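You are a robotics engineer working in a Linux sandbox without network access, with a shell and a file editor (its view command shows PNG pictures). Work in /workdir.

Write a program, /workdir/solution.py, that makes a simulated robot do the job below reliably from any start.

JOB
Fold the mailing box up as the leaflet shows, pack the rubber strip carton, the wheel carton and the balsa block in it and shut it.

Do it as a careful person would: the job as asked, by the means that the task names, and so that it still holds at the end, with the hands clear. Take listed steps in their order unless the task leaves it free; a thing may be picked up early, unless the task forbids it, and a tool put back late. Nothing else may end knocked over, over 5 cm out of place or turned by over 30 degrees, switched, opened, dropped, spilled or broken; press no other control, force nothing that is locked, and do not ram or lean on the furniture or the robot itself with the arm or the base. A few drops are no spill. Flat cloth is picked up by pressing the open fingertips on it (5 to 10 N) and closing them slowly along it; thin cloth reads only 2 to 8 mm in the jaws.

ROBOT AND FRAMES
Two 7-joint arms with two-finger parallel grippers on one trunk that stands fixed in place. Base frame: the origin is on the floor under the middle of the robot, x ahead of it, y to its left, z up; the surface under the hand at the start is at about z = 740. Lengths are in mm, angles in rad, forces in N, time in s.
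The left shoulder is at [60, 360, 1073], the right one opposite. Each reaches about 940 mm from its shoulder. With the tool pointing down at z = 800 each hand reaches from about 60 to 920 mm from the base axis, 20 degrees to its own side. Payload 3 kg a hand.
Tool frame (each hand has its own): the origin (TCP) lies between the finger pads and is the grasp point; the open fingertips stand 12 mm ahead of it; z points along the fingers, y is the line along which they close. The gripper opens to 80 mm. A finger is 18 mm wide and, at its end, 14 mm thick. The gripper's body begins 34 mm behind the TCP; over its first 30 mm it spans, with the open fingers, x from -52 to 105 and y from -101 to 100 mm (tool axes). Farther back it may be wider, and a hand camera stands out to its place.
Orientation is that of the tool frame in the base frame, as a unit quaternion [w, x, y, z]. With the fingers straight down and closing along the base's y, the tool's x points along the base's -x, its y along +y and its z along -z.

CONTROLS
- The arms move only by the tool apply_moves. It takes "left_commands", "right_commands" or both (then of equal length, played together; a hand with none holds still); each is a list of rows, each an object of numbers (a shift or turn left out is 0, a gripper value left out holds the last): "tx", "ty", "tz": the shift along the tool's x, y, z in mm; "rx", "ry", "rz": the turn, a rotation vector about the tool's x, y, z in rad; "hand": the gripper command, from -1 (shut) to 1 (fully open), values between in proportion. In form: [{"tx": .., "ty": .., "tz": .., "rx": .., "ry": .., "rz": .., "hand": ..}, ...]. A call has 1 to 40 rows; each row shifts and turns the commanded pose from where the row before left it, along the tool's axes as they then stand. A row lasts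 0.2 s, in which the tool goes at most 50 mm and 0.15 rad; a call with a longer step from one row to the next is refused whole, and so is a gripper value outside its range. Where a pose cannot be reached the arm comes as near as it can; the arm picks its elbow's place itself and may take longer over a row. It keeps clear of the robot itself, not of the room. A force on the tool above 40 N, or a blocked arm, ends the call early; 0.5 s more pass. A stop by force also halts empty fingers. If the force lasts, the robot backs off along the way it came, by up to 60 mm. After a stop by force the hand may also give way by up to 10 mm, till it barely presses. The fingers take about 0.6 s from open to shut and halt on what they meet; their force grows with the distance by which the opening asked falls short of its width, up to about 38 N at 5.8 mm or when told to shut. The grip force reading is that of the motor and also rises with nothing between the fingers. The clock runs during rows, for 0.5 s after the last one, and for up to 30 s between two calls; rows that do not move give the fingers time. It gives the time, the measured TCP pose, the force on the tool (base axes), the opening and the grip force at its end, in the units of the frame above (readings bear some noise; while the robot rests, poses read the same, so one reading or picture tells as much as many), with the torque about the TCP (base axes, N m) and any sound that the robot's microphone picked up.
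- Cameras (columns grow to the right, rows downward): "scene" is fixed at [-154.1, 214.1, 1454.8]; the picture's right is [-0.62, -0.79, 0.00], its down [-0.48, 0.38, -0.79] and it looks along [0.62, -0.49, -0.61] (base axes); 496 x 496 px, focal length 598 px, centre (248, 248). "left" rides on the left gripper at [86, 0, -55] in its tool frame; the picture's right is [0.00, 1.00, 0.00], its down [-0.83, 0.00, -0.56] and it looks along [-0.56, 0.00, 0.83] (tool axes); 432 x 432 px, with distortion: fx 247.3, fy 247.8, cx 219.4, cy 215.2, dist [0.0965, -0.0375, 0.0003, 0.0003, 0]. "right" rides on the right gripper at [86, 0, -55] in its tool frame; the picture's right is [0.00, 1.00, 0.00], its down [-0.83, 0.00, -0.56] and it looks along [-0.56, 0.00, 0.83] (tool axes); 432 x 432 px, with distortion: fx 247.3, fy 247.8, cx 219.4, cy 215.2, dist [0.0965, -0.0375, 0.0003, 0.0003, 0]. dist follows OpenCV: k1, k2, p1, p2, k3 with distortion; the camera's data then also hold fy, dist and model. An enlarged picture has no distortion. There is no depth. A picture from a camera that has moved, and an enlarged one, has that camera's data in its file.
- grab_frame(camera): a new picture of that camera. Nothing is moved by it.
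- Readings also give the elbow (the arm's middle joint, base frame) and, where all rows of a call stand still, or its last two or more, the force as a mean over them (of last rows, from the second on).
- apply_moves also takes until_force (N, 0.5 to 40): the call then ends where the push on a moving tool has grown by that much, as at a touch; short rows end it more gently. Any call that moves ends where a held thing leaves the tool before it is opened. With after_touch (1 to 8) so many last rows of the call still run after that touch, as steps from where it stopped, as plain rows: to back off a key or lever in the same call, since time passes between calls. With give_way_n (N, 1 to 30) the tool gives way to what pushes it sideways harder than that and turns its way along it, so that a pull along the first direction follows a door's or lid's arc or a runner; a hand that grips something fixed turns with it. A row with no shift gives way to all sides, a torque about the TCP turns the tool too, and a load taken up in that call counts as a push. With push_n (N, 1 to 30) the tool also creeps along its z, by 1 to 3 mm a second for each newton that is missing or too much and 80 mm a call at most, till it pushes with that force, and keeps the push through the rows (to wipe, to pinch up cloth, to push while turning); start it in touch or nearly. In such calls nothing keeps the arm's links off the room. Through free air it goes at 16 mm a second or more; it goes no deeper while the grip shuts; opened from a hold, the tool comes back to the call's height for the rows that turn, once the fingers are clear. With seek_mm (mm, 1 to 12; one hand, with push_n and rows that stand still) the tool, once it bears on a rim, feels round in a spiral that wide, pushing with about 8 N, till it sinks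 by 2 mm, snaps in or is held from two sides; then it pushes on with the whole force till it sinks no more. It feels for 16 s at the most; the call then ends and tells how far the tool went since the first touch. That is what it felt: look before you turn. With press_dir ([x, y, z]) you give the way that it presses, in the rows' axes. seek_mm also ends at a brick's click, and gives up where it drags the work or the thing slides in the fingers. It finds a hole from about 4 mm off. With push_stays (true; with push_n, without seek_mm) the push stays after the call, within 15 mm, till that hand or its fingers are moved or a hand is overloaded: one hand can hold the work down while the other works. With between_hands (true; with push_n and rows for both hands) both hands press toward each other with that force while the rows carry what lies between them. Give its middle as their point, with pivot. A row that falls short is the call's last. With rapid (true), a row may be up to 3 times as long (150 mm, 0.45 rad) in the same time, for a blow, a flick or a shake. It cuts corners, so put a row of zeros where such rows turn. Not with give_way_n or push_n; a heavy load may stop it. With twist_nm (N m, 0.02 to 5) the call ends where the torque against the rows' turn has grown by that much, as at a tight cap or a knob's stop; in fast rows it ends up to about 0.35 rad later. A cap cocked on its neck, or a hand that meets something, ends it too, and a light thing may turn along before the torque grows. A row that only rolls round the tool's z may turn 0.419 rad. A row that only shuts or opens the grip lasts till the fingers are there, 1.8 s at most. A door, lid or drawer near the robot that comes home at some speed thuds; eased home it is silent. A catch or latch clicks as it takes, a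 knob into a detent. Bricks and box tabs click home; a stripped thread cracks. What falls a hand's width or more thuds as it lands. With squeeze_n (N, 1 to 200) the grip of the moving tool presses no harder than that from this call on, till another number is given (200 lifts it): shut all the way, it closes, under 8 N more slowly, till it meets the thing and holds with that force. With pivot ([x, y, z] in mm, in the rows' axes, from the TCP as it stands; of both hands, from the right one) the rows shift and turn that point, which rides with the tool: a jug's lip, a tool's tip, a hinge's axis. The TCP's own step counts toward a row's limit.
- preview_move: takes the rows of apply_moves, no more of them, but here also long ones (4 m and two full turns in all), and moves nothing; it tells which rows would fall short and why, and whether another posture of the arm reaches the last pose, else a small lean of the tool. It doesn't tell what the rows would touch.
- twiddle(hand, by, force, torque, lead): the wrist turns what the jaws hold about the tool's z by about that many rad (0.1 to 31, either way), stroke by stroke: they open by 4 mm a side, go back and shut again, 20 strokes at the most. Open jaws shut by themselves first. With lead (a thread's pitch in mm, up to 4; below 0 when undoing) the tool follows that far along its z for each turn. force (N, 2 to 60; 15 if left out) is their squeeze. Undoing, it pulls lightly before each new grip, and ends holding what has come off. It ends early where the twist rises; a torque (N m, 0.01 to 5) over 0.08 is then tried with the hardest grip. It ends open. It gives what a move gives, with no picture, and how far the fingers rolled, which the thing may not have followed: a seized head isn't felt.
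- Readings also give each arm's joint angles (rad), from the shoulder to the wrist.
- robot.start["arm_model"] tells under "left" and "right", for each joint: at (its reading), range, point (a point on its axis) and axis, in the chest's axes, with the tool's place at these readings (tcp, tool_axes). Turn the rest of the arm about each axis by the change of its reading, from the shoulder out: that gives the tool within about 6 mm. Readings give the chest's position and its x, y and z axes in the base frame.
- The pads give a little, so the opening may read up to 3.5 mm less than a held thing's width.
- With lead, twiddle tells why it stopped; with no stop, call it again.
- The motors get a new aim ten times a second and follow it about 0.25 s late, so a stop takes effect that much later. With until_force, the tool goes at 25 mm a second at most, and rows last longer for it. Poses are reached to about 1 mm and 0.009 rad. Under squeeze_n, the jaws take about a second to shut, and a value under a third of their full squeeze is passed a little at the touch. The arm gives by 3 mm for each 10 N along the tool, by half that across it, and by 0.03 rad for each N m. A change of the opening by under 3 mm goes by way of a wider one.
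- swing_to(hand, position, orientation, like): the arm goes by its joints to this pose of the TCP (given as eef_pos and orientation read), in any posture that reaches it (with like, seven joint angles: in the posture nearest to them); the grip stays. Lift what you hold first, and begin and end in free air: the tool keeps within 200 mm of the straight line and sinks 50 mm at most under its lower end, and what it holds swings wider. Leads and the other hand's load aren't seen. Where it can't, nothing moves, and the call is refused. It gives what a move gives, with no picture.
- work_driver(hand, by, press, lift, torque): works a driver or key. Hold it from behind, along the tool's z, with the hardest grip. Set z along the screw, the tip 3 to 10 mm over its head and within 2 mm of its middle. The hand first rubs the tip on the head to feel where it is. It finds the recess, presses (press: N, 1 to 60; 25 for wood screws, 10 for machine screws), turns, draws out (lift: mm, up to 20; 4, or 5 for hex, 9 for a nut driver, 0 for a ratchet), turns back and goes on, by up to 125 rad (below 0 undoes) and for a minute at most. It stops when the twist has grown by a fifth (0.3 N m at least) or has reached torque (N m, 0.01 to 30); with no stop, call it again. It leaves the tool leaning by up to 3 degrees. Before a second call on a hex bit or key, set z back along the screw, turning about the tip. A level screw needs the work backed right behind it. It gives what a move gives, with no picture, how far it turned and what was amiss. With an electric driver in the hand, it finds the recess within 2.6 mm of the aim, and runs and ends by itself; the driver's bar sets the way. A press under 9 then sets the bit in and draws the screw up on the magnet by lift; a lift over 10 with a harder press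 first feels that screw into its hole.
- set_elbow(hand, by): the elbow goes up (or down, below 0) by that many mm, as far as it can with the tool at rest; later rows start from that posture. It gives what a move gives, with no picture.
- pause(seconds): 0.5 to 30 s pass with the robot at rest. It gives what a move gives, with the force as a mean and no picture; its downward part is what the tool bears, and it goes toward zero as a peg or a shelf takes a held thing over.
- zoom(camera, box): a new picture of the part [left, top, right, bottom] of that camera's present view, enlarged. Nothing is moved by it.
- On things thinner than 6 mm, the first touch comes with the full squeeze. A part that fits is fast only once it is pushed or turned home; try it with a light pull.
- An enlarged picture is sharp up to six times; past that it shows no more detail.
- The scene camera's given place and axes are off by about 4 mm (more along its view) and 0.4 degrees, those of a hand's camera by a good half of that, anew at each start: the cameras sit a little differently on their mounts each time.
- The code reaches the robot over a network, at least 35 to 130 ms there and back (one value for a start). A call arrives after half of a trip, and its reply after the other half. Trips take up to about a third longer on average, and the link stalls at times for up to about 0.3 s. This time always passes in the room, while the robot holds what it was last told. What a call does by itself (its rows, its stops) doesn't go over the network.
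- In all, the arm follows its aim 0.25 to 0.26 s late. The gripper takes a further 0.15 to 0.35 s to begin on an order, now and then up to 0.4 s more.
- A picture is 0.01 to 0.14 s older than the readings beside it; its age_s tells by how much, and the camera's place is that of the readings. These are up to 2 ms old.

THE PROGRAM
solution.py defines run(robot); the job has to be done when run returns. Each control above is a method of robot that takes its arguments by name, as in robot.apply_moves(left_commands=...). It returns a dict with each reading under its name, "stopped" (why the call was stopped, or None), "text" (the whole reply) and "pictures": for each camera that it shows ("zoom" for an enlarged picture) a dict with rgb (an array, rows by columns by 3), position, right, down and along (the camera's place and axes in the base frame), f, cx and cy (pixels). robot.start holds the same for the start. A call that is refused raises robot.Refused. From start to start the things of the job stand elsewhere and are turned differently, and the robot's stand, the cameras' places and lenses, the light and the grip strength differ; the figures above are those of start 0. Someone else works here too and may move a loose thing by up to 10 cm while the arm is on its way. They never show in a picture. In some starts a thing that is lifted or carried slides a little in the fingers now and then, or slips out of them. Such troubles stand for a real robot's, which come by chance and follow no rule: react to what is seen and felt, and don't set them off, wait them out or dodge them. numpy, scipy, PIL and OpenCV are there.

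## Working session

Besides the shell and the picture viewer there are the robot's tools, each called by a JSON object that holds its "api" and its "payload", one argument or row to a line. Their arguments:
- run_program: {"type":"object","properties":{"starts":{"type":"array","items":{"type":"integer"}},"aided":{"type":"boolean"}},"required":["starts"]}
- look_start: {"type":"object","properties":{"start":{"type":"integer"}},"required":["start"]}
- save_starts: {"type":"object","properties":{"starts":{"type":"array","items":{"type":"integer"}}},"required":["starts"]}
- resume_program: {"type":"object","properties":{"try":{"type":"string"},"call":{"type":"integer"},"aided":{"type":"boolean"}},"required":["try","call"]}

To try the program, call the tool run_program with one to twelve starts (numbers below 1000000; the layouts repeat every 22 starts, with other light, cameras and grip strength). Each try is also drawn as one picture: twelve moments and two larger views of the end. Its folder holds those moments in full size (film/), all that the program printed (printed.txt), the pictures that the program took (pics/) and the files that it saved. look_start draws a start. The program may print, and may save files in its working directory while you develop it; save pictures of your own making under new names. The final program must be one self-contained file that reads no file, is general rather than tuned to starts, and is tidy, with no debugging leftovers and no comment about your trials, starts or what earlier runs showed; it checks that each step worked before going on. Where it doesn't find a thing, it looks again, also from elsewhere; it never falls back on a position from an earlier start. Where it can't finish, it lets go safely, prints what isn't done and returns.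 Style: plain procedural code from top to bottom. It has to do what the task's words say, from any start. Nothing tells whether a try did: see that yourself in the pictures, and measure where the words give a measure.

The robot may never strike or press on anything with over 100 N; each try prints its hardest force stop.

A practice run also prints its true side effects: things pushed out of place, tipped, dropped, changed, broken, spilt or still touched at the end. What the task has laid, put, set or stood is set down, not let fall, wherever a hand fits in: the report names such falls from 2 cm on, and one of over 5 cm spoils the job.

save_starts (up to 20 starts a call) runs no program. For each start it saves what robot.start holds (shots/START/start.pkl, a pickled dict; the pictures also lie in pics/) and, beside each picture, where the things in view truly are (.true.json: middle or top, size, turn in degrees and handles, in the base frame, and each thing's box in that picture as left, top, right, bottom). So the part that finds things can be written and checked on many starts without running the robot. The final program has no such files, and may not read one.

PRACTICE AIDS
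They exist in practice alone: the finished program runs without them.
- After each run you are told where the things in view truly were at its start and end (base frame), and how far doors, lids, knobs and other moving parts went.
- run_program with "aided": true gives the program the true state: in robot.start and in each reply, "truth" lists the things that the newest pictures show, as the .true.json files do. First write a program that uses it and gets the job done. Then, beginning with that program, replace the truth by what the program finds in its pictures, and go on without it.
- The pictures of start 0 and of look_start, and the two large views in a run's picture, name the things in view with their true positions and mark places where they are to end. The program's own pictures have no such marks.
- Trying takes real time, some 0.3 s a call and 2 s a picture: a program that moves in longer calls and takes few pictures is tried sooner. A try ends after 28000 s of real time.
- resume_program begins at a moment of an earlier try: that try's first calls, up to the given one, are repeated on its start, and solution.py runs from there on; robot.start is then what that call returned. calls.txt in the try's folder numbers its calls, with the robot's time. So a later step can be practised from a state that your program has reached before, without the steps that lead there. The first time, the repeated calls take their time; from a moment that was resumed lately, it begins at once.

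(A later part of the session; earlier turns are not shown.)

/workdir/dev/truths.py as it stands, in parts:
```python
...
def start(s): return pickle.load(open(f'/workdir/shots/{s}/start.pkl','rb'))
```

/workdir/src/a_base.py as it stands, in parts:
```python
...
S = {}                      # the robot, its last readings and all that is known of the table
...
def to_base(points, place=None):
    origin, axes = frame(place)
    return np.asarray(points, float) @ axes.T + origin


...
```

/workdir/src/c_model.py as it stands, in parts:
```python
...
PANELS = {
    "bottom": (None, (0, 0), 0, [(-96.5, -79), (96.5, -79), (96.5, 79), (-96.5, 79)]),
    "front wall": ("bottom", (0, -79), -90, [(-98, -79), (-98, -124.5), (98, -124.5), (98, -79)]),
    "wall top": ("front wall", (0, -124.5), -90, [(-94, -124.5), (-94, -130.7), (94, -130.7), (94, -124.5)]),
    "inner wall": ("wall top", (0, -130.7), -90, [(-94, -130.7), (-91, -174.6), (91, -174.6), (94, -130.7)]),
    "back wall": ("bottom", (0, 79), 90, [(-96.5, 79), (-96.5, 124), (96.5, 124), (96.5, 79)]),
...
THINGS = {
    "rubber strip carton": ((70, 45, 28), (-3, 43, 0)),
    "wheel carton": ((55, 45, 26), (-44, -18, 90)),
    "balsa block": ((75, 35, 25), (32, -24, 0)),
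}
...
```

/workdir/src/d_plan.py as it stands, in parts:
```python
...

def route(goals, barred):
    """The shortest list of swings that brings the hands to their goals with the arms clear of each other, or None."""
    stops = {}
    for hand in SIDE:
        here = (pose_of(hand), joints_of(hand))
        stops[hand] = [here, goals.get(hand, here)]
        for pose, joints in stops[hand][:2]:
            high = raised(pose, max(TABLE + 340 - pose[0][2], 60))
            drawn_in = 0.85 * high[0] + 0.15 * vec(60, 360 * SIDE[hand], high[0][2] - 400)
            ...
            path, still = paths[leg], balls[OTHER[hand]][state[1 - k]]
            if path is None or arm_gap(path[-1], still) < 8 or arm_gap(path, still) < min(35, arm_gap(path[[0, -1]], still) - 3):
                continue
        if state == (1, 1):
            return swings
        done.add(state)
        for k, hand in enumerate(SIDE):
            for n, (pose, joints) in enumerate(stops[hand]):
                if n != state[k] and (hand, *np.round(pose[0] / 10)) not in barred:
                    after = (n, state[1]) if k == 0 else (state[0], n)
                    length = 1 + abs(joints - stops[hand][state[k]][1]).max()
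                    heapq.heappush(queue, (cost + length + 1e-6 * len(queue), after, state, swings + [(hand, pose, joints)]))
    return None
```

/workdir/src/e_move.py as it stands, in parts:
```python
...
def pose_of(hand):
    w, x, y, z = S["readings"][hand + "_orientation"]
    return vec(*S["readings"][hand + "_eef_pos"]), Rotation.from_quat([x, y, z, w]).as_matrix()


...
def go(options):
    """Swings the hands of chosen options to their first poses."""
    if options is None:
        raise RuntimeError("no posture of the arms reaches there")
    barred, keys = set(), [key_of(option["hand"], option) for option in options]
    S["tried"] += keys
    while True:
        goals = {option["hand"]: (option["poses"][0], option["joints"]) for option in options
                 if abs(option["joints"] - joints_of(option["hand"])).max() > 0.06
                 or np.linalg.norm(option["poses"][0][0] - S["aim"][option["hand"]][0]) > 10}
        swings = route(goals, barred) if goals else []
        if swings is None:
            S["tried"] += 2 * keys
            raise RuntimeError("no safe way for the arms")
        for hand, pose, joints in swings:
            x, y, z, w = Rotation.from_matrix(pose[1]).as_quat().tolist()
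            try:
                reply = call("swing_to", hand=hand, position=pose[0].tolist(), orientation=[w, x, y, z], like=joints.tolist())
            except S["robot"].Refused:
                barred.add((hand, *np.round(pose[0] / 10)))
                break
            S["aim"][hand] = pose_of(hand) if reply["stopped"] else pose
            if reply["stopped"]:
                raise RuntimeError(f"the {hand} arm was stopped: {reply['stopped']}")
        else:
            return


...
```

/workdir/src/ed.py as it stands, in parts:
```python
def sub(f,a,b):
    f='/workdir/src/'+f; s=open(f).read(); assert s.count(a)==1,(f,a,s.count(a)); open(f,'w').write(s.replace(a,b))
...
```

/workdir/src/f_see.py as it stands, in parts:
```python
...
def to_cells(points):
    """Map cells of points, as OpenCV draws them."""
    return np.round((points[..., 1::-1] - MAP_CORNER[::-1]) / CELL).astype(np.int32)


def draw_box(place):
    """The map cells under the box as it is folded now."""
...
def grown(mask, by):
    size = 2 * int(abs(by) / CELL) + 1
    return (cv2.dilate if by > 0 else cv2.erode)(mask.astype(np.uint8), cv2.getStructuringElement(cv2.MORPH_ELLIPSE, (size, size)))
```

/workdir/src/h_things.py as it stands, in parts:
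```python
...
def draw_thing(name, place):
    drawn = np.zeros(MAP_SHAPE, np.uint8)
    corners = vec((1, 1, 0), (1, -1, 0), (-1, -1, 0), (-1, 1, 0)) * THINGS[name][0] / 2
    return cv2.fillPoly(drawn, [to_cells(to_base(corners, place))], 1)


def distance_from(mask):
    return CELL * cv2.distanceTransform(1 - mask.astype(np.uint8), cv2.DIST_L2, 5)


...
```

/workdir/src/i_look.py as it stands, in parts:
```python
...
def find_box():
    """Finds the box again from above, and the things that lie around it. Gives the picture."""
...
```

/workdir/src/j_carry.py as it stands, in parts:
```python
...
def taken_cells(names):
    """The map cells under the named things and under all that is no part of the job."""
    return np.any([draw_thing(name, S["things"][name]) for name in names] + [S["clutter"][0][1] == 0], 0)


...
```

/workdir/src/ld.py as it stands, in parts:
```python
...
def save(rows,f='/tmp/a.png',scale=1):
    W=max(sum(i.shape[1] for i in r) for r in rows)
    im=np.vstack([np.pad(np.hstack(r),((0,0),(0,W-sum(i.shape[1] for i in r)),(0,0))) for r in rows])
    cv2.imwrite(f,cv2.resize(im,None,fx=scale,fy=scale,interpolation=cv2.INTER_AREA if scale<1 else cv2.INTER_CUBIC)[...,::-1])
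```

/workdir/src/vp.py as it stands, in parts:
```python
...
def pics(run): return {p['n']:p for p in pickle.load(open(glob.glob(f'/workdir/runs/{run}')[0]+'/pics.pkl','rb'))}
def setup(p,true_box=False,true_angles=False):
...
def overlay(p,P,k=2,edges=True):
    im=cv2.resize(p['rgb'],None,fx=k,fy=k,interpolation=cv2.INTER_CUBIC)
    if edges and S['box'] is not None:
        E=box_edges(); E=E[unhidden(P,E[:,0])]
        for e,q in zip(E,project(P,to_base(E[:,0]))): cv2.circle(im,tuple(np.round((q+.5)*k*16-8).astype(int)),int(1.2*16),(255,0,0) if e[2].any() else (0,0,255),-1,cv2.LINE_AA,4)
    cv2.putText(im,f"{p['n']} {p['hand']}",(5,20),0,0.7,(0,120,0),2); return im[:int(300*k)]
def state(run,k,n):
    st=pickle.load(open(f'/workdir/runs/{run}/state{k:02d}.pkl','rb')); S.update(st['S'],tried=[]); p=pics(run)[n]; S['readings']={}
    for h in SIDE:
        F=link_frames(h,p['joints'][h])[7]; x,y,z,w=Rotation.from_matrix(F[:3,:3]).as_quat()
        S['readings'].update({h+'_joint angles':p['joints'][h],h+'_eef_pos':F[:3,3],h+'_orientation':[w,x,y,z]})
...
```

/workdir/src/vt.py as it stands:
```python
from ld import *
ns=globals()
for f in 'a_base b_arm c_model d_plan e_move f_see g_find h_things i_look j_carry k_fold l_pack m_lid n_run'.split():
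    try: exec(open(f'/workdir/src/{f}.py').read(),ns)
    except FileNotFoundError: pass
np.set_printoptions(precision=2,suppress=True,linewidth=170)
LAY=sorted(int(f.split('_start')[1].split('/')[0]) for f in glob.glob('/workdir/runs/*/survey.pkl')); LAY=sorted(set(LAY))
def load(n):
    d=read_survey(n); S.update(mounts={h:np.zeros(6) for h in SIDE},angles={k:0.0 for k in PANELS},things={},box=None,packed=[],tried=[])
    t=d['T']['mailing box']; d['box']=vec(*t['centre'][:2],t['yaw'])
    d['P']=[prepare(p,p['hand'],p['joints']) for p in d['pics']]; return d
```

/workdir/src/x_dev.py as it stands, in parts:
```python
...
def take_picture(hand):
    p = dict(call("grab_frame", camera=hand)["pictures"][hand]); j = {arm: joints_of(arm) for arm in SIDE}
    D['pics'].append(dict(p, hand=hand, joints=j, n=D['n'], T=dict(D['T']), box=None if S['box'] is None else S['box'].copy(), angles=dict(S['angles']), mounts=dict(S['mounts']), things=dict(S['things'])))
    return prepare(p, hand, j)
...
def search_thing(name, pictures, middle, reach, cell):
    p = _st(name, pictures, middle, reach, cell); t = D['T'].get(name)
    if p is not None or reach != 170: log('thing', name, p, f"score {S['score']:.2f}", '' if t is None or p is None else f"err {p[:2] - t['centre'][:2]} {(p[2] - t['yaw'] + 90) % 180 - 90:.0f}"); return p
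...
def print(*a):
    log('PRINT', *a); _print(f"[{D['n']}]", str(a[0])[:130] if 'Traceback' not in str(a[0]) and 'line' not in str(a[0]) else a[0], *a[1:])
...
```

```bash
cd /workdir/src; cat k_fold.py
```

```text
# ---------------------------------------------------------------- folding the sides, ears, wings and flap

def length_of(name):
    """From a panel's crease to its far edge."""
    _, crease, outward, outline = PANELS[name]
    return ((np.array(outline) - crease) @ heading(outward)[:2]).max()


def edge_pose(name, work, out, height):
    """Shut fingertips at a height, their face at a distance outward of a panel's crease."""
    _, crease, outward, _ = PANELS[name]
    way = heading(outward)
    point = vec(*crease, height) + work["at"] * abs(heading(outward + 90)) + (out + half_width(work["rotation"], way)) * way
    return tips_at(point, work["rotation"])


def pushing_pose(name, work, angle):
    """Where the fingers stand when they have pushed a panel round to an angle."""
    if name in EARS.values():
        sx, sy = next(key for key in EARS if EARS[key] == name)
        side = min(S["angles"][SIDES[sx]], 84) - np.interp(angle, [0, 60, 110, 150], [0, 8, 8, 0])
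        rotation, shift = panel_frames({**S["angles"], name: angle, SIDES[sx]: side})[name]     # drawn upward, its corner clears the bottom
        fingers = work["rotation"]
        away = -panel_frames({**S["angles"], name: max(angle, 20)})[name][0][:, 2] * [1, 1, 0]
        corner = sum(half * fingers[:, k] * np.clip(3 * fingers[:, k] @ away, -1, 1) for k, half in ((0, 9), (1, 13.3)))
        return tips_at(rotation @ vec(120 * sx, 113 * sy - 2, 0) + shift + corner * [1, 1, 0], fingers)
    length = length_of(name)
    if angle > 90:
        return edge_pose(name, work, (length - 11) * cos(angle) - 0.5 * sin(angle), 1.5 + (length - 11) * sin(angle) + 0.5 * cos(angle))
    return edge_pose(name, work, length * cos(angle) + 1.5 * sin(angle) - np.interp(angle, [40, 60, 90], [6, 3, 2]),
                     max(length * sin(angle) - np.interp(angle, [40, 60, 90], [7, 10, 11]), 2))


def fold_options(name):
    """The ways to push a panel round with one hand while the other holds the box down."""
    (x, y), outward = PANELS[name][1:3]
    if name in EARS.values():
        works = [dict(rotation=tool(camera, lean, camera + 180), cost=1.5 * lean) for camera in (90, -90, 0, 180) for lean in (0, 20)]
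        holds = (press_options([(0, -0.8 * y)]) + press_options([(0, 148 if y < 0 else -105)], cost=5)
                 + press_options([(0, 245)], cost=20))
    elif name in SIDES.values():
        works = [dict(at=at, rotation=tool(camera), cost=15 * (camera % 180 == 0)) for at in (-62, 62) for camera in (90, -90, outward + 180)]
        holds = press_options([(-x / 8, -52), (-x / 8, 52)], width=44) + press_options([(-0.6 * x, -58), (-0.6 * x, 58)], cost=25)
    elif name in WINGS.values():
        works = [dict(at=181, rotation=tool(-90)), dict(at=243, rotation=tool(90))]
        holds = (press_options([(-x / 4, 245)], [90], lean=25, toward=90) + press_options([(-0.53 * x, 255)], [90], cost=10)
                 + press_options([(-0.53 * x, 168)], [-90], cost=10) + press_options([(-0.53 * x, 152)], [-90], cost=30))
    else:
        works = [dict(at=at, rotation=tool(camera)) for at in (-58, 58) for camera in (90, 90 - 90 * np.sign(at))]
        holds = sum((press_options([(at, 185)], [90 - 90 * np.sign(at)]) + press_options([(at, 163)], [-90], cost=25) for at in (-49, 49)), [])
    for work in works:
        first = pushing_pose(name, work, -40) if name in EARS.values() else edge_pose(name, work, length_of(name) + 13, 1)
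        hover = raised(first, TABLE + HOVER + TIP - first[0][2])
        work.update(poses=[hover, first] + [pushing_pose(name, work, angle) for angle in (50, 90, 125, 160)], spare=[name])
    return works, holds


def feel_edge(name, work, length):
    """Slides the fingertips in just above the table till they bear on a panel's edge.

    Gives the edge's distance from the crease and the fingertips' height, or None if no edge lies there.
    """
    hand, way = work["hand"], heading(PANELS[name][2])
    above = max(tips_of(hand)[2], 4)
    move(hand, [edge_pose(name, work, length + 13, height) for height in (above, min(above, 14), 4)], grip=0)
    move(hand, [edge_pose(name, work, length + 9, 2.5)], step=3)
    height = 0.8 - 0.7 * (tips_of(hand)[2] - 2.5)
    for out in np.arange(length + 3, length - 18, -4):
        move(hand, [edge_pose(name, work, out, height)], step=2.5)
        if force_on(hand) @ way > 3.5 + max(force_on(hand)[2] - 1, 0):
            found = out + (pose_of(hand)[0] - S["aim"][hand][0]) @ frame()[1] @ way
            return np.clip(found, length - 9, length + 3), height
        height += 0.6 * (0.8 - tips_of(hand)[2])
    return None


def raise_edge(name, work):
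    """Lifts a panel by its edge, if it lies flat, so that it stays up far enough for the fingers to get behind it."""
    hand, way = work["hand"], heading(PANELS[name][2])
    for bite in (6.5, 8, 8):
        felt = feel_edge(name, work, length_of(name))
        if felt is None:
            return
        length, height = felt
        arc = [edge_pose(name, work, (length - bite) * cos(angle), (length - bite + 3) * sin(angle) + height)
               for angle in (0, 3, 7, 13, 20, 27, 34, 42)]
        move(hand, arc[:6], step=5)
        if force_on(hand) @ way > 2.5:
            move(hand, arc[6:] + [edge_pose(name, work, length + 4, length / 2)], step=9)
            felt = feel_edge(name, work, length_of(name))
            if felt is not None:                # the push has shifted the box a little
                S["box"] = S["box"] + [*(frame()[1] @ way * min(felt[0] + 1 - length_of(name), 0))[:2], 0]
            return
        move(hand, [edge_pose(name, work, length + 13, length / 2)], step=12)
    raise RuntimeError(f"the {name} slips off the fingers")


def stand_up(name, over, least):
    """Folds a panel well past upright, so that it springs back to no less than the least angle."""
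    chosen = work, hold = get_ready(fold_options, name)
    hand, begin = work["hand"], -40 if name in EARS.values() else 14
    glance(chosen)
    press(hold["hand"], tips_at(hold["point"], hold["rotation"]), hold["width"], 19)
    if name in EARS.values():
        move(hand, [raised(pushing_pose(name, work, begin), 50), pushing_pose(name, work, begin)], grip=0)
    else:
        raise_edge(name, work)
    if S["angles"][name] > 45:                  # it was folded before, but not far enough
        over = min(over + 4 * S["failures"], 154 if name in SIDES.values() else 176)
    move(hand, [pushing_pose(name, work, angle) for angle in np.r_[begin:50:7, 50:over - 6:13]], step=12)
    move(hand, [pushing_pose(name, work, over)], step=3)
    call("pause", seconds=10)
    move(hand, [pushing_pose(name, work, angle) for angle in np.linspace(over, 0.66 * over - 35, 5)[1:]], step=20)
    S["angles"][name] = 45.0
    lift_both(hand)
    S["angles"][name] = standing_angle(find_box(), name)
    if S["angles"][name] < least:
        raise RuntimeError(f"the {name} does not stay up")


# ---------------------------------------------------------------- rolling the front wall

def roll_point(front, top, inner, along):
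    """A point along the inner wall, outward of the front crease and up, with the three creases at these angles."""
    angles = np.cumsum([front, top, inner])
    return vec(45, 6.7, along) @ np.c_[cos(angles), sin(angles)] + [0, 1.5]


def jaw_pose(work, out, height, width=0, lean=0, tilt=0):
    """Jaws that close across the front wall, the inner finger's far face at a distance outward of the front crease.

    The hand leans across the wall, and tilts along it, away from its camera.
    """
    rotation = turn(heading(0), lean) @ work["rotation"] @ turn((0, 1, 0), tilt)
    return tips_at(vec(work["at"], -79 - out, height) - (width / 2 + 13.3) * turn(heading(0), lean)[:, 1], rotation)


def side_pose(work, out, height):
    """Shut fingertips outward of the side that the other hand does not hold."""
    return tips_at(vec(-work["pair"] * (107 + out), -50, height), work["rotation"])


def roll_options():
    works = [dict(at=at, pair=sx, rotation=tool(camera), cost=abs(at) / 2, spare=["front wall", "wall top", "inner wall", SIDES[-sx]])
             for at in (-25, -5, 5, 25) for sx in SIDES for camera in (0, 180)]
    for work in works:
        work["poses"] = [jaw_pose(work, 109, HOVER), side_pose(work, 26, 35), jaw_pose(work, 109, 1), jaw_pose(work, 0, 85, 44),
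                         jaw_pose(work, -40, 6, 28), jaw_pose(work, -22, 9, 10, tilt=15)]
    return works, [pinch_option(sx, 50, tool(90, 15, 90), pair=sx, spare=[SIDES[sx]]) for sx in SIDES]


def raise_front_wall(work):
    """Lifts the front wall by its edge and lets it settle, then gets behind it and opens the jaws under its edge."""
    hand = work["hand"]
    shapes = (0, 0, 0), (2, 1, 1), (5, 2, 1), (9, 3, 2), (16, 5, 4), (28, 9, 7), (42, 13, 10), (54, 16, 12)
    bites = vec((4.5, 0), (4.5, 0), (4.5, 0), (4, 0.5), (3.5, 2), (3, 4), (2.5, 5.5), (2.5, 6.5))
    for harder in (0, 1, 2, 2.5):
        felt = feel_edge("front wall", work, 95.5)
        length, height = felt or (95.5, 2.0)
        edge = np.array([roll_point(*shape, max(length, 92) - 51.7) for shape in shapes])
        if felt:
            move(hand, [jaw_pose(work, *point) for point in edge - bites + [-harder, height - 1.8]], step=9, rest=3)
            slipped = force_on(hand)[1] > -1.0
            move(hand, [jaw_pose(work, *point) for point in (edge[6] - [0, 7], edge[5] - [0, 7], (length + 3, edge[4, 1]), (length + 3, 16))], step=20)
            if slipped:
                continue
        move(hand, [jaw_pose(work, *point) for point in edge[4:] - [2, 11]], step=14)
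        move(hand, [S["aim"][hand]], grip=44, rest=6)
        if np.linalg.norm(force_on(hand)) > 2.2:
            return
    raise RuntimeError("the front wall slips off the fingers")


def lock_inner_wall(work):
    """Folds the inner wall down between the jaws and presses its tabs home with the palm. Tells whether they clicked."""
    hand, clicks = work["hand"], S["clicks"]
    move(hand, [jaw_pose(work, out, up, 44) for out, up in ((-39, 27), (-40, 18), (-40, 6))], step=6)
    for _ in range(3):
        for height in (6, 8, 10, 12):           # a slight pull upward eases the tabs along the bottom
            move(hand, [jaw_pose(work, -16.3, height)], step=2, grip=0, rest=4, squeeze_n=200)
            if width_of(hand) < 9.8:
                break
        move(hand, [jaw_pose(work, -16.3, 7, tilt=15)], step=2, squeeze_n=12)
        for height in np.arange(5, -7, -2):
            if force_on(hand)[2] < 22 and S["clicks"] < clicks + 2:
                move(hand, [jaw_pose(work, -16.3, height, tilt=15)], step=1.5)
        if S["clicks"] > clicks:
            break
    set_grip(hand, 26, squeeze_n=200)
    return S["clicks"] > clicks


def roll_front_wall():
    """Brings the front wall up, rolls its top and the inner wall over the ears and presses the tabs home."""
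    if S["angles"]["inner wall"] > 90:
        return
    chosen = work, hold = get_ready(roll_options)
    hand = work["hand"]
    glance(chosen)
    pinch(hold)
    bear_down(hold["hand"], 20)
    if not gets_through(hand, work["poses"][1:]):
        raise RuntimeError("the arms would be in each other's way")
    move(hand, [side_pose(work, 26, 85), side_pose(work, 26, 35)], grip=0)      # a side that sags lifts its ear into the roll
    move(hand, [side_pose(work, 0, 35)], step=6, rest=5)
    move(hand, [side_pose(work, 16, 40), side_pose(work, 16, 85), jaw_pose(work, 109, 85)])
    if S["angles"]["inner wall"]:               # it was rolled before and has sprung half open
        move(hand, [jaw_pose(work, -8, 24, 70)], grip=70)
        move(hand, [jaw_pose(work, face - 83.3, up, 70) for face, up in ((50, 26), (40, 32), (28, 37), (14, 41), (1.5, 43))], step=6)
        move(hand, [jaw_pose(work, -56, 43, 44)], step=3, grip=44)
    else:
        raise_front_wall(work)
        S["angles"].update({"front wall": 52.0, "wall top": 55.0, "inner wall": 34.0})
        shapes = (77, 20, 10, 34), (81, 35, 13, 33), (83, 52, 16, 32), (85, 66, 22, 32), (86, 76, 30, 32)
        move(hand, [jaw_pose(work, *roll_point(*shape), 44, lean) for shape, lean in zip(shapes, (4, 4, 0, 0, -4))], step=8)
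        move(hand, [jaw_pose(work, -36, 38, 44)], step=6)
    if not lock_inner_wall(work):
        raise RuntimeError("the tabs did not click home")
    S["angles"].update({"front wall": 89.0, "wall top": 87.0, "inner wall": 94.0})
    S["angles"].update(dict.fromkeys([*SIDES.values(), EARS[-1, -1], EARS[1, -1]], 89.0))
    set_grip(hold["hand"], 30)
    lift_both(hand)
```

```bash
cd /workdir/src; cat l_pack.py m_lid.py n_run.py x_dev.py
```

```text
# ---------------------------------------------------------------- packing

GRASP = 7.0                 # fingertip height at which a thing is taken
CARRY = 58.0                # how far it is lifted to pass over the box's walls


def between(start, end, share):
    return start[0] + share * (end[0] - start[0]), start[1] @ Rotation.from_rotvec(share * rotation_vector(start[1].T @ end[1])).as_matrix()


def has_finger_room(name, point, rotation, opening, free):
    """Whether the open fingers come down beside a thing without meeting anything else."""
    fingers = to_base([point + way * (opening / 2 + 8) * rotation[:, 1] for way in (1, -1)], S["things"][name])
    return map_at(free, fingers).min() > 12


def way_down(pose):
    """Poses that lead down to a pose. A leaning hand hovers farther back, so that its fingers hide nothing."""
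    return [(pose[0] + HOVER * (UP - pose[1][:, 2] * [1, 1, 0]), pose[1]), raised(pose, 28), pose]


def pack_options(name):
    """The ways to take a thing across its width and to set it down at its spot in the box."""
    options, width = [], THINGS[name][0][1]
    free = distance_from(taken_cells(set(S["things"]) - {name}))
    for camera, yaw in ((0, 0), (0, 180), (180, 0), (180, 180)):
        place = vec(*to_base(THINGS[name][1])[:2], S["box"][2] + THINGS[name][1][2] + yaw)
        grasp, put = tips_at(GRASP * UP, tool(camera), S["things"][name]), tips_at((GRASP + CARD) * UP, tool(camera), place)
        way = [between(raised(grasp, CARRY), raised(put, CARRY - CARD), share) for share in (0, 0.33, 0.67, 1)]
        turned = np.degrees(np.linalg.norm(rotation_vector(grasp[1].T @ put[1])))
        if turned < 160 and has_finger_room(name, GRASP * UP, tool(camera), width + 10, free):
            options.append(dict(poses=[raised(grasp, HOVER), grasp, *way, put], point=GRASP * UP, rotation=tool(camera), across=width,
                                opening=width + 20, place=place, cost=turned / 10, spare=[name, "bottom"]))
    return options, None


def shift_options(name, place):
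    """The ways to shift a thing just above the table. The hand may lean, and may hold it askew or by its ends."""
    options, free = [], distance_from(taken_cells(set(S["things"]) - {name}))
    for camera in range(0, 360, 15):
        askew, across = abs((camera + 45) % 90 - 45), THINGS[name][0][1 - round(camera / 90) % 2]
        for lean in (0, 20, 35):
            span = across / cos(askew) + (18 + lean / 2.5) * np.tan(np.radians(askew))
            rotation, opening = tool(camera, lean, camera + 180), min(span + 20, 80)
            point = (GRASP + lean / 12) * UP + lean / 5 * heading(camera)
            if askew < 40 and span < 72 and has_finger_room(name, point, rotation, opening, free):
                grasp = tips_at(point, rotation, S["things"][name])
                options.append(dict(poses=[*way_down(grasp), tips_at(point, rotation, place)], point=point, rotation=rotation,
                                    across=across, opening=opening, place=place, cost=(lean + span) / 3 + askew, spare=[name]))
    return options, None


def drag_options(name, place):
    """The ways to draw a thing a short way toward a place by its top, where no grasp reaches it."""
    options, way = [], vec(*(place - S["things"][name])[:2], 0)
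    way *= 45 / np.linalg.norm(way)
    for toward in range(120, 241, 10):
        for lean, nearer in ((25, 0), (42, 0), (42, 12)):
            rotation = tool(toward + 180, lean, toward)
            point = (THINGS[name][0][2] + half_width(rotation, UP)) * UP - way / 9 + nearer * heading(toward)
            touch = tips_at(point, rotation, (*S["things"][name][:2], 0))
            options.append(dict(poses=[*way_down(touch), (touch[0] + way, rotation)], point=point, rotation=rotation, way=way,
                                cost=lean / 3 + nearer, spare=[name]))
    return options, None


def places_for_thing(name):
    """Places to which a thing can slide without touching anything, the handiest first."""
    now = S["things"][name]
    places = now + np.stack(np.meshgrid(np.arange(-240, 241, 15), np.arange(-240, 241, 15), [0]), -1).reshape(-1, 3)
    free = distance_from(taken_cells(set(S["things"]) - {name}) | draw_box(S["box"]))
    rim = to_base(vec(*[(x, y, 0) for x in (-0.5, 0, 0.5) for y in (-0.5, 0, 0.5)]) * THINGS[name][0], (0, 0, now[2]))[:, :2]
    least = np.minimum(map_at(free, now[:2] + rim) - 3, 8)
    for share in np.linspace(1, 0.1, 10):
        places = places[(map_at(free, (now + share * (places - now))[:, None, :2] + rim) >= least).all(1)]
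    places = places[map_at(S["table"], places) > 48]
    reach = np.min([np.hypot(places[:, 0] - 60, places[:, 1] - 360 * side) for side in SIDE.values()], 0)
    cost = np.linalg.norm(places - now, axis=1) + 3 * np.maximum(reach - 720, 0)
    return best_places(places, cost + 3 * np.maximum(80 - map_at(free, places), 0) + 2 * np.maximum(150 - map_at(S["clutter"][-1][1], places), 0), now)


def plan_for(name):
    """A way to pack a thing or, where an upright hand cannot take it, a way to shift it to where one can. Or None."""
    chosen, here = choose(*pack_options(name)), S["things"][name]
    for place in places_for_thing(name) if chosen is None and not is_in_box(here) else []:
        S["things"][name] = place
        suits = choose(*pack_options(name))
        S["things"][name] = here
        chosen = suits and (choose(*shift_options(name, place)) or choose(*drag_options(name, place)))
        if chosen:
            break
    return chosen


def is_in_box(place):
    return (abs(to_box(vec(*place[:2], 0))[:2]) < [80, 66]).all()


def sight_thing(name, hand):
    """Finds a thing again from the hand that hovers over it. Tells whether it lies about where it was taken to be."""
    before = S["things"][name]
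    place = search_thing(name, [take_picture(hand)], before, 160, 2)
    if place is None:
        find_thing(name, [look_from(before[:2], 440, BASE)])
        return False
    place[2] = before[2] + (place[2] - before[2] + 90) % 180 - 90
    S["things"][name] = place
    return np.linalg.norm(place - before) < 20


def take(name, work):
    """Closes the hovering hand on a thing. Gives the pose in which it holds it."""
    hand, grasp = work["hand"], tips_at(work["point"], work["rotation"], S["things"][name])
    move(hand, [raised(grasp, 28)], grip=work["opening"])
    if move(hand, [grasp], step=5, until_force=5):
        raise RuntimeError(f"the fingers met something beside the {name}")
    set_grip(hand, 0)
    if not work["across"] - 5 < width_of(hand) < work["opening"] - 5:
        raise RuntimeError(f"the {name} is not between the fingers")
    return grasp


def bring(name, hand, poses):
    """Carries a held thing through poses. Should it slip out, it is looked for under the hand."""
    try:
        move(hand, poses, step=24)
    finally:
        S["things"][name] = vec(*pose_of(hand)[0][:2], S["things"][name][2])
    if width_of(hand) < 20:
        raise RuntimeError(f"the {name} has slipped out")


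def set_down(hand, pose, opening):
    move(hand, [raised(pose, -5)], step=3, until_force=3)
    set_grip(hand, opening)
    lift(hand)


def drag(name, work):
    """Draws a thing along with the fingertips pressed lightly on its top. It lags a little behind them."""
    hand, place = work["hand"], S["things"][name]
    press(hand, tips_at(work["point"], work["rotation"], (*place[:2], 0)), 6, 7)
    S["things"][name] = place + 0.7 * work["way"]
    move(hand, [(S["aim"][hand][0] + work["way"], S["aim"][hand][1])], step=6)
    move(hand, way_down(S["aim"][hand])[1::-1])


def put_in_box(name, work, grasp):
    """Lifts a held thing over the wall and sets it down at its spot; if that is not free, it goes back to where it lay."""
    hand, (over, put) = work["hand"], work["poses"][-2:]
    bring(name, hand, [raised(grasp, CARRY), over])
    if move(hand, [raised(put, 14)], step=5, until_force=8):
        bring(name, hand, [over, raised(grasp, CARRY), raised(grasp, 14)])
        set_down(hand, grasp, work["opening"])
        raise RuntimeError(f"the {name} does not go into its place")
    set_down(hand, put, work["across"] + 6)
    seen = search_thing(name, [take_picture(hand)], work["place"], 110, 2)
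    if seen is None or not is_in_box(seen):
        raise RuntimeError(f"the {name} is not to be seen in the box")


def pack(name):
    """Packs a thing. One that an upright hand cannot take where it lies is first shifted to a handier place."""
    for _ in range(9):
        chosen = plan_for(name)
        if chosen is None and is_in_box(S["things"][name]):
            break
        if chosen:
            go(chosen)
        work = (chosen or get_ready(pack_options, name))[0]
        if not sight_thing(name, work["hand"]):
            continue
        if "way" in work:
            drag(name, work)
        elif is_in_box(work["place"]):
            put_in_box(name, work, take(name, work))
            break
        else:
            bring(name, work["hand"], [raised(take(name, work), 6), raised(work["poses"][-1], 6)])
            set_down(work["hand"], work["poses"][-1], work["opening"])
    else:
        raise RuntimeError(f"the {name} does not stay where it is seen")
    del S["things"][name]
    S["packed"].append(name)


# ---------------------------------------------------------------- the lid

def on_lid(back, slope, along):
    """A point (y, z) of the lid's outer face, with the back wall at an angle and the lid at a slope to the table."""
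    return vec(79, 1.5) + 45 * heading(back)[:2] + along * heading(slope)[:2] + 1.5 * heading(slope - 90)[:2]


def on_flap(slope, flap):
    """The point of the flap's outer face at which it is pushed, with the back wall against its ears."""
    return vec(82, 46.5) + 148 * heading(slope)[:2] + 29 * heading(slope + flap)[:2] + 1.5 * heading(slope + flap - 90)[:2]


def finger_pose(option, y, z, lean):
    """An open hand that leans away from the box, with the near corners of its fingertips at a point (y, z)."""
    away = option["away"]
    return tips_at(vec(option["at"], y + away * 9 * cos(lean), z - 9 * sin(lean)), turn(heading(180), away * lean) @ option["rotation"])


def lid_options():
    """One hand works the lid with one finger while the rest of it passes beside the box; the other is at the front wall."""
    works = [dict(at=125 * sx, away=1, pair=sx, rotation=tool(camera), spare=list(PANELS)) for sx in SIDES for camera in (90, -90)]
    holds = [dict(at=25 * sx, away=-1, pair=sx, rotation=tool(-90), spare=list(PANELS)) for sx in SIDES]
    for work in works:
        ways = (305, HOVER, 0), (305, 21, 0), (230, 110, 0), (155, 150, 0), (300, 55, 25), (215, 90, 25), (124, 122, 25), (126, 9, 25), (20, 53, 25)
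        work["poses"] = [finger_pose(work, *way) for way in ways]
    for hold in holds:
        hold["poses"] = [finger_pose(hold, *way) for way in ((-110, HOVER, 40), (-80.5, 39, 40), (-116, 105, 15), (-57, 88, 15), (-63, 55, 15))]
    return works, holds


def raise_lid(work):
    """Lifts the lid by its flap, gets behind it, swings it upright and then raises the back wall by their crease."""
    hand = work["hand"]

    def round_crease(ways):
        return [finger_pose(work, 124 + radius * cos(angle), 1.5 + radius * sin(angle), lean) for radius, angle, lean in ways]

    move(hand, [finger_pose(work, 305, 21, 0)], grip=80)
    move(hand, round_crease([(166, 7.3, 0), (153, 9.5, 0)]), step=6, rest=2)
    S["angles"]["lid"] = max(S["angles"]["lid"], 25.0)
    move(hand, round_crease([(152, angle, 0) for angle in (15, 25, 35, 45, 55, 65, 78)]), step=12, rest=3)
    move(hand, round_crease([(156, 60, 0), (170, 40, 0), (200, 25, 15), (190, 16, 25)]), step=25)
    move(hand, round_crease([(125, angle, 25) for angle in (18, 30, 45)] + [(124, 60, 25), (123, 75, 25), (122, 89, 25)]), step=12, rest=3)
    move(hand, [finger_pose(work, y, z, 25) for y, z in ((123, 70), (126, 30), (130, 9.5))], step=15)
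    bite = 0                                    # the finger lifts the crease by friction, so it has to bear on it
    for y in np.arange(126, 112, -2.5):
        move(hand, [finger_pose(work, y, 9.5, 25)], step=3, rest=3)
        if force_on(hand)[1] > 4:
            bite = 126 - y
            break
    S["angles"].update({"back wall": 50.0, "lid": 45.0})
    arc = (8, 86, 1), (20, 86, 1), (35, 88, 0.9), (50, 98, 0.7), (65, 113, 0.5), (82, 130, 0.4)
    move(hand, [finger_pose(work, *on_lid(back, slope, 8) - [share * bite, 0], 25) for back, slope, share in arc], step=5, rest=3)
    move(hand, [finger_pose(work, y, z, 25) for y, z in ((100, 50), (120, 42), (122, 70))], step=12)


def shut_lid():
    """Brings the lid over, tucks its flap in behind the inner wall and presses it home."""
    chosen = work, hold = get_ready(lid_options)
    hand, other = work["hand"], hold["hand"]
    glance(chosen)
    move(other, [finger_pose(hold, -92, 39, 40)], grip=80)
    move(other, [finger_pose(hold, -80.5, 39, 40)], step=4)
    raise_lid(work)
    shapes = (47, 93, 35), (65, 112, 38), (80, 127, 46), (86, 139, 54), (86, 152, 62)
    move(hand, [finger_pose(work, *on_lid(*shape), 25) for shape in shapes], step=5, rest=4)
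    if np.linalg.norm(force_on(hand)) > 14:
        raise RuntimeError("the lid does not come over")
    move(other, [finger_pose(hold, -110, 42, 40), finger_pose(hold, -116, 105, 15), finger_pose(hold, *on_flap(152, 35), 15)], step=20)
    shapes = (152, 50), (152, 65), (151, 80), (150, 95), (150, 106)
    move(other, [finger_pose(hold, *on_flap(*shape), 15) for shape in shapes], step=4, rest=2)
    for slope in range(152, 167, 2):            # the lid is pressed down ahead of the flap's finger, or that would push the box away
        move(hand, [finger_pose(work, *on_lid(86, slope + 3, 62), 25)], step=3)
        move(other, [finger_pose(hold, *on_flap(slope, 106), 15)], step=3)
    move(hand, [finger_pose(work, *on_lid(86, 172, 62), 25)], step=3, rest=2)
    move(other, [finger_pose(hold, -82, 60, 15), finger_pose(hold, -110, 75, 25), hold["poses"][0]], step=15)
    bear_down(hand, 13)
    home = tips_of(hand)[2] < 53.5
    move(hand, [finger_pose(work, 35, 66, 25), finger_pose(work, 135, 75, 25)], step=20)      # clear of a lid that springs back
    lift(hand, 200)
    picture = look_from(vec(0, 0), 420)
    fit_box([picture])
    colours, shown = from_above(picture, to_base(grid_points((-70, -55), (36, 28), CELL, 48 - TABLE)))
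    if not home or not shown.any() or (colours[shown][:, 0] > -0.22).mean() > 0.05:     # the things or the table still show
        raise RuntimeError("the lid does not stay shut")
    S["angles"].update({"back wall": 90.0, "lid": 90.0, "flap": 90.0})


# ---------------------------------------------------------------- the job

def job_steps():
    """The steps in the leaflet's order; the side that the arms reach where the blank lies comes first."""
    sides = sorted(SIDES.values(), key=lambda name: choose(*fold_options(name)) is None)
    return ([(f"fold up the {name}", stand_up, name, 146, 72) for name in sides]
            + [(f"fold in the {name}", stand_up, name, 156 + 6 * sy, 80 + 2 * sy) for (_, sy), name in EARS.items()]
            + [("roll in the front wall", roll_front_wall)]
            + [(f"pack the {name}", pack, name) for name in THINGS]
            + [(f"crease the {name}", stand_up, name, 170, 92) for name in WINGS.values()]
            + [("crease the flap", stand_up, "flap", 100, 42), ("shut the lid", shut_lid)])


def attempt(title, step, *arguments):
    """Does a step, and after a mishap backs off, looks again and repeats it. Tells whether it got done."""
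    S["tried"] = []
    for failures in range(7):
        S["failures"] = failures
        try:
            if failures:
                back_off()
                if step is not survey:
                    find_box()
            step(*arguments)
            return True
        except (RuntimeError, S["robot"].Refused) as mishap:
            print(f"{title}: {mishap}")
    return False


def withdraw():
    back_off()
    go(choose([{"poses": [PARK["left"]], "hand": "left"}]))


def run(robot):
    S.update(robot=robot, readings=dict(robot.start), clicks=0, box=None, things={}, packed=[], tried=[],
             angles=dict.fromkeys(PANELS, 0.0), mounts={hand: np.zeros(6) for hand in SIDE}, clutter=[(275, np.zeros(MAP_SHAPE))])
    S["aim"] = {hand: pose_of(hand) for hand in SIDE}
    steps = job_steps() if attempt("find the box and the things", survey) else [("the whole job", None)]
    while steps and steps[0][1] and attempt(*steps[0]):
        steps.pop(0)
    try:
        withdraw()
    except (RuntimeError, robot.Refused) as mishap:
        print(f"withdraw the hands: {mishap}")
    print("Not done: " + ", ".join(title for title, *_ in steps) if steps else "The box is packed and shut.")


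# ================================================================ development overlay
import pickle, base64, zlib, time, traceback
np.set_printoptions(precision=1, suppress=True, linewidth=200)
D = dict(n=0, T={}, pics=[], step=0, verbose=True, resume=None, stop=None)
SH = {'left side': 'LS', 'right side': 'RS', 'left front ear': 'LF', 'right front ear': 'RF', 'left back ear': 'LB', 'right back ear': 'RB',
      'front wall': 'FW', 'wall top': 'WT', 'inner wall': 'IW', 'back wall': 'BW', 'lid': 'LID', 'left lid wing': 'LW', 'right lid wing': 'RW', 'lid flap': 'FL'}
def log(*a):
    D.setdefault('log', []).append(f"[{D['n']} {S['readings']['t']:.0f}s] " + ' '.join(str(x) for x in a))
    open('log.txt', 'a').write(D['log'][-1] + '\n')
def angs():
    return ' '.join(f"{v}{D['T']['mailing box ' + k]['now']:.0f}" for k, v in SH.items() if 'mailing box ' + k in D['T'] and abs(D['T']['mailing box ' + k]['now']) > 1.5)
def boxerr():
    t = D['T'].get('mailing box')
    if t is None or S['box'] is None: return ''
    return f"box off {to_box(t['centre'])[:2]} yaw {t['yaw'] - S['box'][2]:.1f} z {t['centre'][2] - 741:.0f} tilt {t['tilt']}"
def short(o): return o['hand'][0] + (str(round(np.degrees(np.arctan2(*o['rotation'][1::-1, 0])))) + (f"@{o['at']}" if 'at' in o else '') + (f"@{o['point'][0]:.0f},{o['point'][1]:.0f}" if 'point' in o else '') if 'rotation' in o else '-')
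_call = call
def call(control, **a):
    try: r = _call(control, **a)
    except S['robot'].Refused as e:
        log('REFUSED', control, str(e)[:200]); raise
    D['n'] += 1
    for t in r.get('truth') or []: D['T'][t['name']] = t
    if 'out of reach' in r['text'] or 'fall short' in r['text']: log('SHORT', [l for l in r['text'].split('\n') if 'out of reach' in l or 'fall short' in l][0][:200])
    if r['stopped']: log('STOP', control, r['stopped'][:110])
    for line in r['text'].split('\n'):
        if 'heard' in line: log('SOUND', line[:100])
    if D['verbose'] and control in ('apply_moves', 'pause') and S['box'] is not None:
        h = next((k[:-9] for k in a if k.endswith('_commands')), D.get('h', 'left')); D['h'] = h
        log('   .', h[0], 'tips', tips_of(h), 'F', force_on(h), f'w {width_of(h):.1f}', '| other F', force_on(OTHER[h]), '|', angs(), '|', boxerr())
    return r
_take = take_picture
def take_picture(hand):
    p = dict(call("grab_frame", camera=hand)["pictures"][hand]); j = {arm: joints_of(arm) for arm in SIDE}
    D['pics'].append(dict(p, hand=hand, joints=j, n=D['n'], T=dict(D['T']), box=None if S['box'] is None else S['box'].copy(), angles=dict(S['angles']), mounts=dict(S['mounts']), things=dict(S['things'])))
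    return prepare(p, hand, j)
_go = go
def go(options):
    if options: log('go', *[short(o) for o in options])
    _go(options)
_fit = fit_box
def fit_box(pictures, **k):
    before = S['box'].copy(); ok = _fit(pictures, **k); log('fit', ok, S['fit'], 'moved', S['box'] - before, boxerr()); return ok
_sa = standing_angle
def standing_angle(picture, name):
    a = _sa(picture, name); log('angle', name, a, f"score {S['score']:.2f}", '|', angs()); return a
_st = search_thing
def search_thing(name, pictures, middle, reach, cell):
    p = _st(name, pictures, middle, reach, cell); t = D['T'].get(name)
    if p is not None or reach != 170: log('thing', name, p, f"score {S['score']:.2f}", '' if t is None or p is None else f"err {p[:2] - t['centre'][:2]} {(p[2] - t['yaw'] + 90) % 180 - 90:.0f}"); return p
_carry = carry
def carry(chosen, place):
    log('CARRY', S['box'], place); _carry(chosen, place)
_attempt = attempt
def attempt(title, step, *a):
    if D['stop'] is not None and D['step'] >= D['stop']: return False
    log('=====', D['step'], title); t0 = time.process_time()
    ok = _attempt(title, step, *a); D['step'] += 1
    log('done' if ok else 'FAILED', title, f'cpu {time.process_time() - t0:.0f}', angs(), boxerr())
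    pickle.dump(dict(S={k: v for k, v in S.items() if k not in ('robot', 'readings')}, n=D['n'], step=D['step'], T=D['T'], done=D.setdefault('done', []) + [title]), open(f"state{D['step']:02d}.pkl", 'wb'))
    D['done'].append(title)
    if step is survey: pickle.dump(dict(pics=D['pics'], T=D['T']), open('survey.pkl', 'wb'))
    return ok
_print = print
def print(*a):
    log('PRINT', *a); _print(f"[{D['n']}]", str(a[0])[:130] if 'Traceback' not in str(a[0]) and 'line' not in str(a[0]) else a[0], *a[1:])
_run = run
def run(robot):
    for t in robot.start.get('truth') or []: D['T'][t['name']] = t
    try:
        if D['resume'] is None: _run(robot)
        else:
            st = pickle.loads(zlib.decompress(base64.b64decode(D['resume'])))
            S.update(st['S'], tried=[], robot=robot, readings=dict(robot.start)); D.update(n=st['n'], step=st['step'], T=st['T'], done=st['done'])
            if 'experiment' in globals(): experiment()
            else:
                steps = [s for s in job_steps() if s[0] not in D['done']]
                while steps and attempt(*steps[0]): steps.pop(0)
                withdraw(); print('left:', [s[0] for s in steps])
    except Exception:
        print(traceback.format_exc()[-900:])
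    pickle.dump(D['pics'], open('pics.pkl', 'wb'))
    _print('t', S['readings']['t'], angs())
```

```bash
cd /workdir/src; cat ed.py vp.py; cat > /tmp/e1.py <<'EOF'
exec(open('ed.py').read())
sub('l_pack.py','CARRY = 58.0                # how far it is lifted to pass over the box\'s walls','CARRY = 71.0                # how far it is lifted to pass over the walls, even if it slides in the fingers')
sub('l_pack.py','''    seen = search_thing(name, [take_picture(hand)], work["place"], 110, 2)
''','''    picture = take_picture(hand)
    find_box()
    seen = search_thing(name, [picture], work["place"], 110, 2)
''')
sub('n_run.py','name, 170, 92)','name, 165, 90)')
sub('n_run.py','range(7)','range(10)')
sub('d_plan.py','''                if n != state[k] and (hand, *np.round(pose[0] / 10)) not in barred:''','''                if n != state[k] and leg_key(hand, stops[hand][state[k]][0], pose) not in barred:''')
sub('d_plan.py','''def route(goals, barred):''','''def leg_key(hand, start, end):
    return hand, *np.round(np.r_[start[0], end[0]] / 10)


def route(goals, barred):''')
sub('e_move.py','''barred.add((hand, *np.round(pose[0] / 10)))''','''barred.append(leg_key(hand, pose_of(hand), pose))''')
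sub('e_move.py','''barred, keys = set(), [''','''barred, keys = [], [''')
sub('e_move.py','''        if swings is None:
''','''        if swings is None or len(barred) > 4:
''')
sub('j_carry.py','''    """The map cells under the named things and under all that is no part of the job."""
    return np.any([draw_thing(name, S["things"][name]) for name in names] + [S["clutter"][0][1] == 0], 0)''','''    """The map cells under the named things and under all that is no part of the job, but for what the box overlaps."""
    clutter = (S["clutter"][0][1] == 0) & (grown(draw_box(S["box"]), 24 if S["failures"] else 0) == 0)
    return np.any([draw_thing(name, S["things"][name]) for name in names] + [clutter], 0)''')
sub('l_pack.py','''def has_finger_room(name, point, rotation, opening, free):''','''def room_around(name):
    """A map of the distance to all that stands in the way of fingers that take a thing, the box's walls included."""
    walls = to_cells(to_base(np.c_[PANELS["bottom"][3], np.zeros(4)]))
    return distance_from(cv2.polylines(taken_cells(set(S["things"]) - {name}).astype(np.uint8), [walls], True, 1))


def has_finger_room(name, point, rotation, opening, free):''')
sub('l_pack.py','''    options, width = [], THINGS[name][0][1]
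    free = distance_from(taken_cells(set(S["things"]) - {name}))
''','''    options, width, free = [], THINGS[name][0][1], room_around(name)
''')
sub('l_pack.py','''    options, free = [], distance_from(taken_cells(set(S["things"]) - {name}))''','''    options, free = [], room_around(name)''')
sub('l_pack.py','''    place[2] = before[2] + (place[2] - before[2] + 90) % 180 - 90
    S["things"][name] = place
    return np.linalg.norm(place - before) < 20''','''    place[2] = before[2] + (place[2] - before[2] + 90) % 180 - 90
    about_there = np.linalg.norm(place - before) < 20
    if not about_there or S["failures"] % 3 < 2:        # a grasp that keeps failing goes by the view from above
        S["things"][name] = place
    return about_there''')
EOF
python3 /tmp/e1.py; grep "=====\|PRINT\|STOP\|fit" ../runs/072_start29/log.txt | tail -32 | cut -c1-170
```

```text
def sub(f,a,b):
    f='/workdir/src/'+f; s=open(f).read(); assert s.count(a)==1,(f,a,s.count(a)); open(f,'w').write(s.replace(a,b))
def cut(f,a,b,new):
    f='/workdir/src/'+f; s=open(f).read(); i=s.index(a); j=len(s) if b is None else s.index(b,i); open(f,'w').write(s[:i]+new+s[j:])
import sys; sys.path.insert(0,'/workdir/src')
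exec(open('/workdir/src/vt.py').read())
TN={'left wing':'left lid wing','right wing':'right lid wing','flap':'lid flap'}
def pics(run): return {p['n']:p for p in pickle.load(open(glob.glob(f'/workdir/runs/{run}')[0]+'/pics.pkl','rb'))}
def setup(p,true_box=False,true_angles=False):
    S.update(mounts=p['mounts'],angles=dict(p['angles']),things=dict(p['things']),box=None if p['box'] is None else p['box'].copy(),packed=[],tried=[])
    t=p['T'].get('mailing box')
    if true_box: S['box']=vec(*t['centre'][:2],t['yaw'])
    if true_angles:
        for k in PANELS:
            q=p['T'].get('mailing box '+TN.get(k,k))
            if q: S['angles'][k]=q['now']
    return prepare(p,p['hand'],p['joints'])
def overlay(p,P,k=2,edges=True):
    im=cv2.resize(p['rgb'],None,fx=k,fy=k,interpolation=cv2.INTER_CUBIC)
    if edges and S['box'] is not None:
        E=box_edges(); E=E[unhidden(P,E[:,0])]
        for e,q in zip(E,project(P,to_base(E[:,0]))): cv2.circle(im,tuple(np.round((q+.5)*k*16-8).astype(int)),int(1.2*16),(255,0,0) if e[2].any() else (0,0,255),-1,cv2.LINE_AA,4)
    cv2.putText(im,f"{p['n']} {p['hand']}",(5,20),0,0.7,(0,120,0),2); return im[:int(300*k)]
def state(run,k,n):
    st=pickle.load(open(f'/workdir/runs/{run}/state{k:02d}.pkl','rb')); S.update(st['S'],tried=[]); p=pics(run)[n]; S['readings']={}
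    for h in SIDE:
        F=link_frames(h,p['joints'][h])[7]; x,y,z,w=Rotation.from_matrix(F[:3,:3]).as_quat()
        S['readings'].update({h+'_joint angles':p['joints'][h],h+'_eef_pos':F[:3,3],h+'_orientation':[w,x,y,z]})
if __name__=='__main__' and len(sys.argv)>2:
    A=pics(sys.argv[1]); ims=[]
    for n in sys.argv[2:]:
        p=A[int(n)]; ims.append(overlay(p,setup(p,True),1.5))
    save([ims[i:i+2] for i in range(0,len(ims),2)])
[233 448s] STOP apply_moves stopped in row 4 (right hand): the force on the tool changed by as much as was asked; the commanded pose now l
[246 476s] STOP apply_moves stopped in row 7 (left hand): the force on the tool changed by as much as was asked; the commanded pose now li
[250 480s] ===== 10 pack the balsa block
[260 504s] STOP apply_moves stopped in row 7 (right hand): the force on the tool changed by as much as was asked; the commanded pose now l
[264 507s] ===== 11 crease the left wing
[269 514s] fit True (105, 129) moved [-0.6 -1.4 -0.1] box off [ 1.4 -0.3] yaw -0.2 z 0 tilt 0
[296 561s] fit True (122, 124) moved [ 0.2 -0.2  0.6] box off [0.4 0.3] yaw 0.2 z 0 tilt 0
[296 561s] ===== 12 crease the right wing
[298 565s] fit True (32, 33) moved [-0.5  0.1  0. ] box off [ 0.8 -0. ] yaw 0.1 z 0 tilt 0
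[308 583s] fit True (137, 138) moved [-1.3  0.5  0.2] box off [ 0.9 -1. ] yaw -0.2 z 0 tilt 0
[313 590s] fit True (65, 96) moved [-1.6 -0.5 -0.5] box off [ 2.5 -1.4] yaw 0.2 z 0 tilt 0
[340 637s] fit True (101, 115) moved [4.9 1.4 1.4] box off [0.7 1.6] yaw -0.1 z 0 tilt 0
[340 637s] ===== 13 crease the flap
[344 646s] fit True (68, 97) moved [-0.6  1.1  0.1] box off [0.7 0.4] yaw -0.2 z 0 tilt 0
[373 694s] fit True (88, 99) moved [-5.  -0.8 -1.4] box off [1.1 0.5] yaw 0.3 z 1 tilt 0
[373 694s] ===== 14 shut the lid
[378 702s] fit True (97, 148) moved [-1.7  1.3  0. ] box off [ 1.9 -1.5] yaw 0.2 z 1 tilt 0
[409 771s] fit False (24, 62) moved [0. 0. 0.] box off [ 1.2 33.5] yaw 5.2 z 0 tilt 0
[409 771s] PRINT shut the lid: the lid does not stay shut
[412 780s] fit False (23, 62) moved [0. 0. 0.] box off [ 1.2 33.5] yaw 5.2 z 0 tilt 0
[415 789s] PRINT shut the lid: the box is not to be seen
[418 799s] fit False (22, 62) moved [0. 0. 0.] box off [ 1.2 33.5] yaw 5.2 z 0 tilt 0
[420 802s] PRINT shut the lid: the box is not to be seen
[423 812s] fit False (24, 62) moved [0. 0. 0.] box off [ 1.2 33.5] yaw 5.2 z 0 tilt 0
[425 819s] PRINT shut the lid: the box is not to be seen
[428 829s] fit False (22, 62) moved [0. 0. 0.] box off [ 1.2 33.5] yaw 5.2 z 0 tilt 0
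[431 838s] PRINT shut the lid: the box is not to be seen
[434 848s] fit False (22, 62) moved [0. 0. 0.] box off [ 1.2 33.5] yaw 5.2 z 0 tilt 0
[436 852s] PRINT shut the lid: the box is not to be seen
[439 860s] fit False (24, 62) moved [0. 0. 0.] box off [ 1.2 33.5] yaw 5.2 z 0 tilt 0
[441 867s] PRINT shut the lid: the box is not to be seen
[442 872s] PRINT Not done: shut the lid
```

```bash
cd /workdir/src; python3 - <<'EOF'
import sys; sys.argv=['x']
exec(open('vp.py').read())
A=pics('072_start29'); print([n for n in A if n>400])
ims=[]
for n in (409,412,415):
    if n in A:
        p=A[n]; ims.append(overlay(p,setup(p,True),1.4)); print(p['angles'])
save([ims[:2],ims[2:]] if len(ims)>2 else [ims])
EOF
```

```text
[409, 412, 415, 418, 420, 423, 425, 428, 431, 434, 436, 439, 441]
{'bottom': 0.0, 'front wall': 89.0, 'wall top': 87.0, 'inner wall': 94.0, 'back wall': 50.0, 'lid': 45.0, 'flap': np.float64(61.0), 'left side': 89.0, 'left wing': np.float64(102.0), 'left front ear': 89.0, 'left back ear': np.float64(98.0), 'right side': 89.0, 'right wing': np.float64(100.0), 'right front ear': 89.0, 'right back ear': np.float64(93.0)}
{'bottom': 0.0, 'front wall': 89.0, 'wall top': 87.0, 'inner wall': 94.0, 'back wall': 50.0, 'lid': 45.0, 'flap': np.float64(61.0), 'left side': 89.0, 'left wing': np.float64(102.0), 'left front ear': 89.0, 'left back ear': np.float64(98.0), 'right side': 89.0, 'right wing': np.float64(100.0), 'right front ear': 89.0, 'right back ear': np.float64(93.0)}
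{'bottom': 0.0, 'front wall': 89.0, 'wall top': 87.0, 'inner wall': 94.0, 'back wall': 50.0, 'lid': 45.0, 'flap': np.float64(61.0), 'left side': 89.0, 'left wing': np.float64(102.0), 'left front ear': 89.0, 'left back ear': np.float64(98.0), 'right side': 89.0, 'right wing': np.float64(100.0), 'right front ear': 89.0, 'right back ear': np.float64(93.0)}
```

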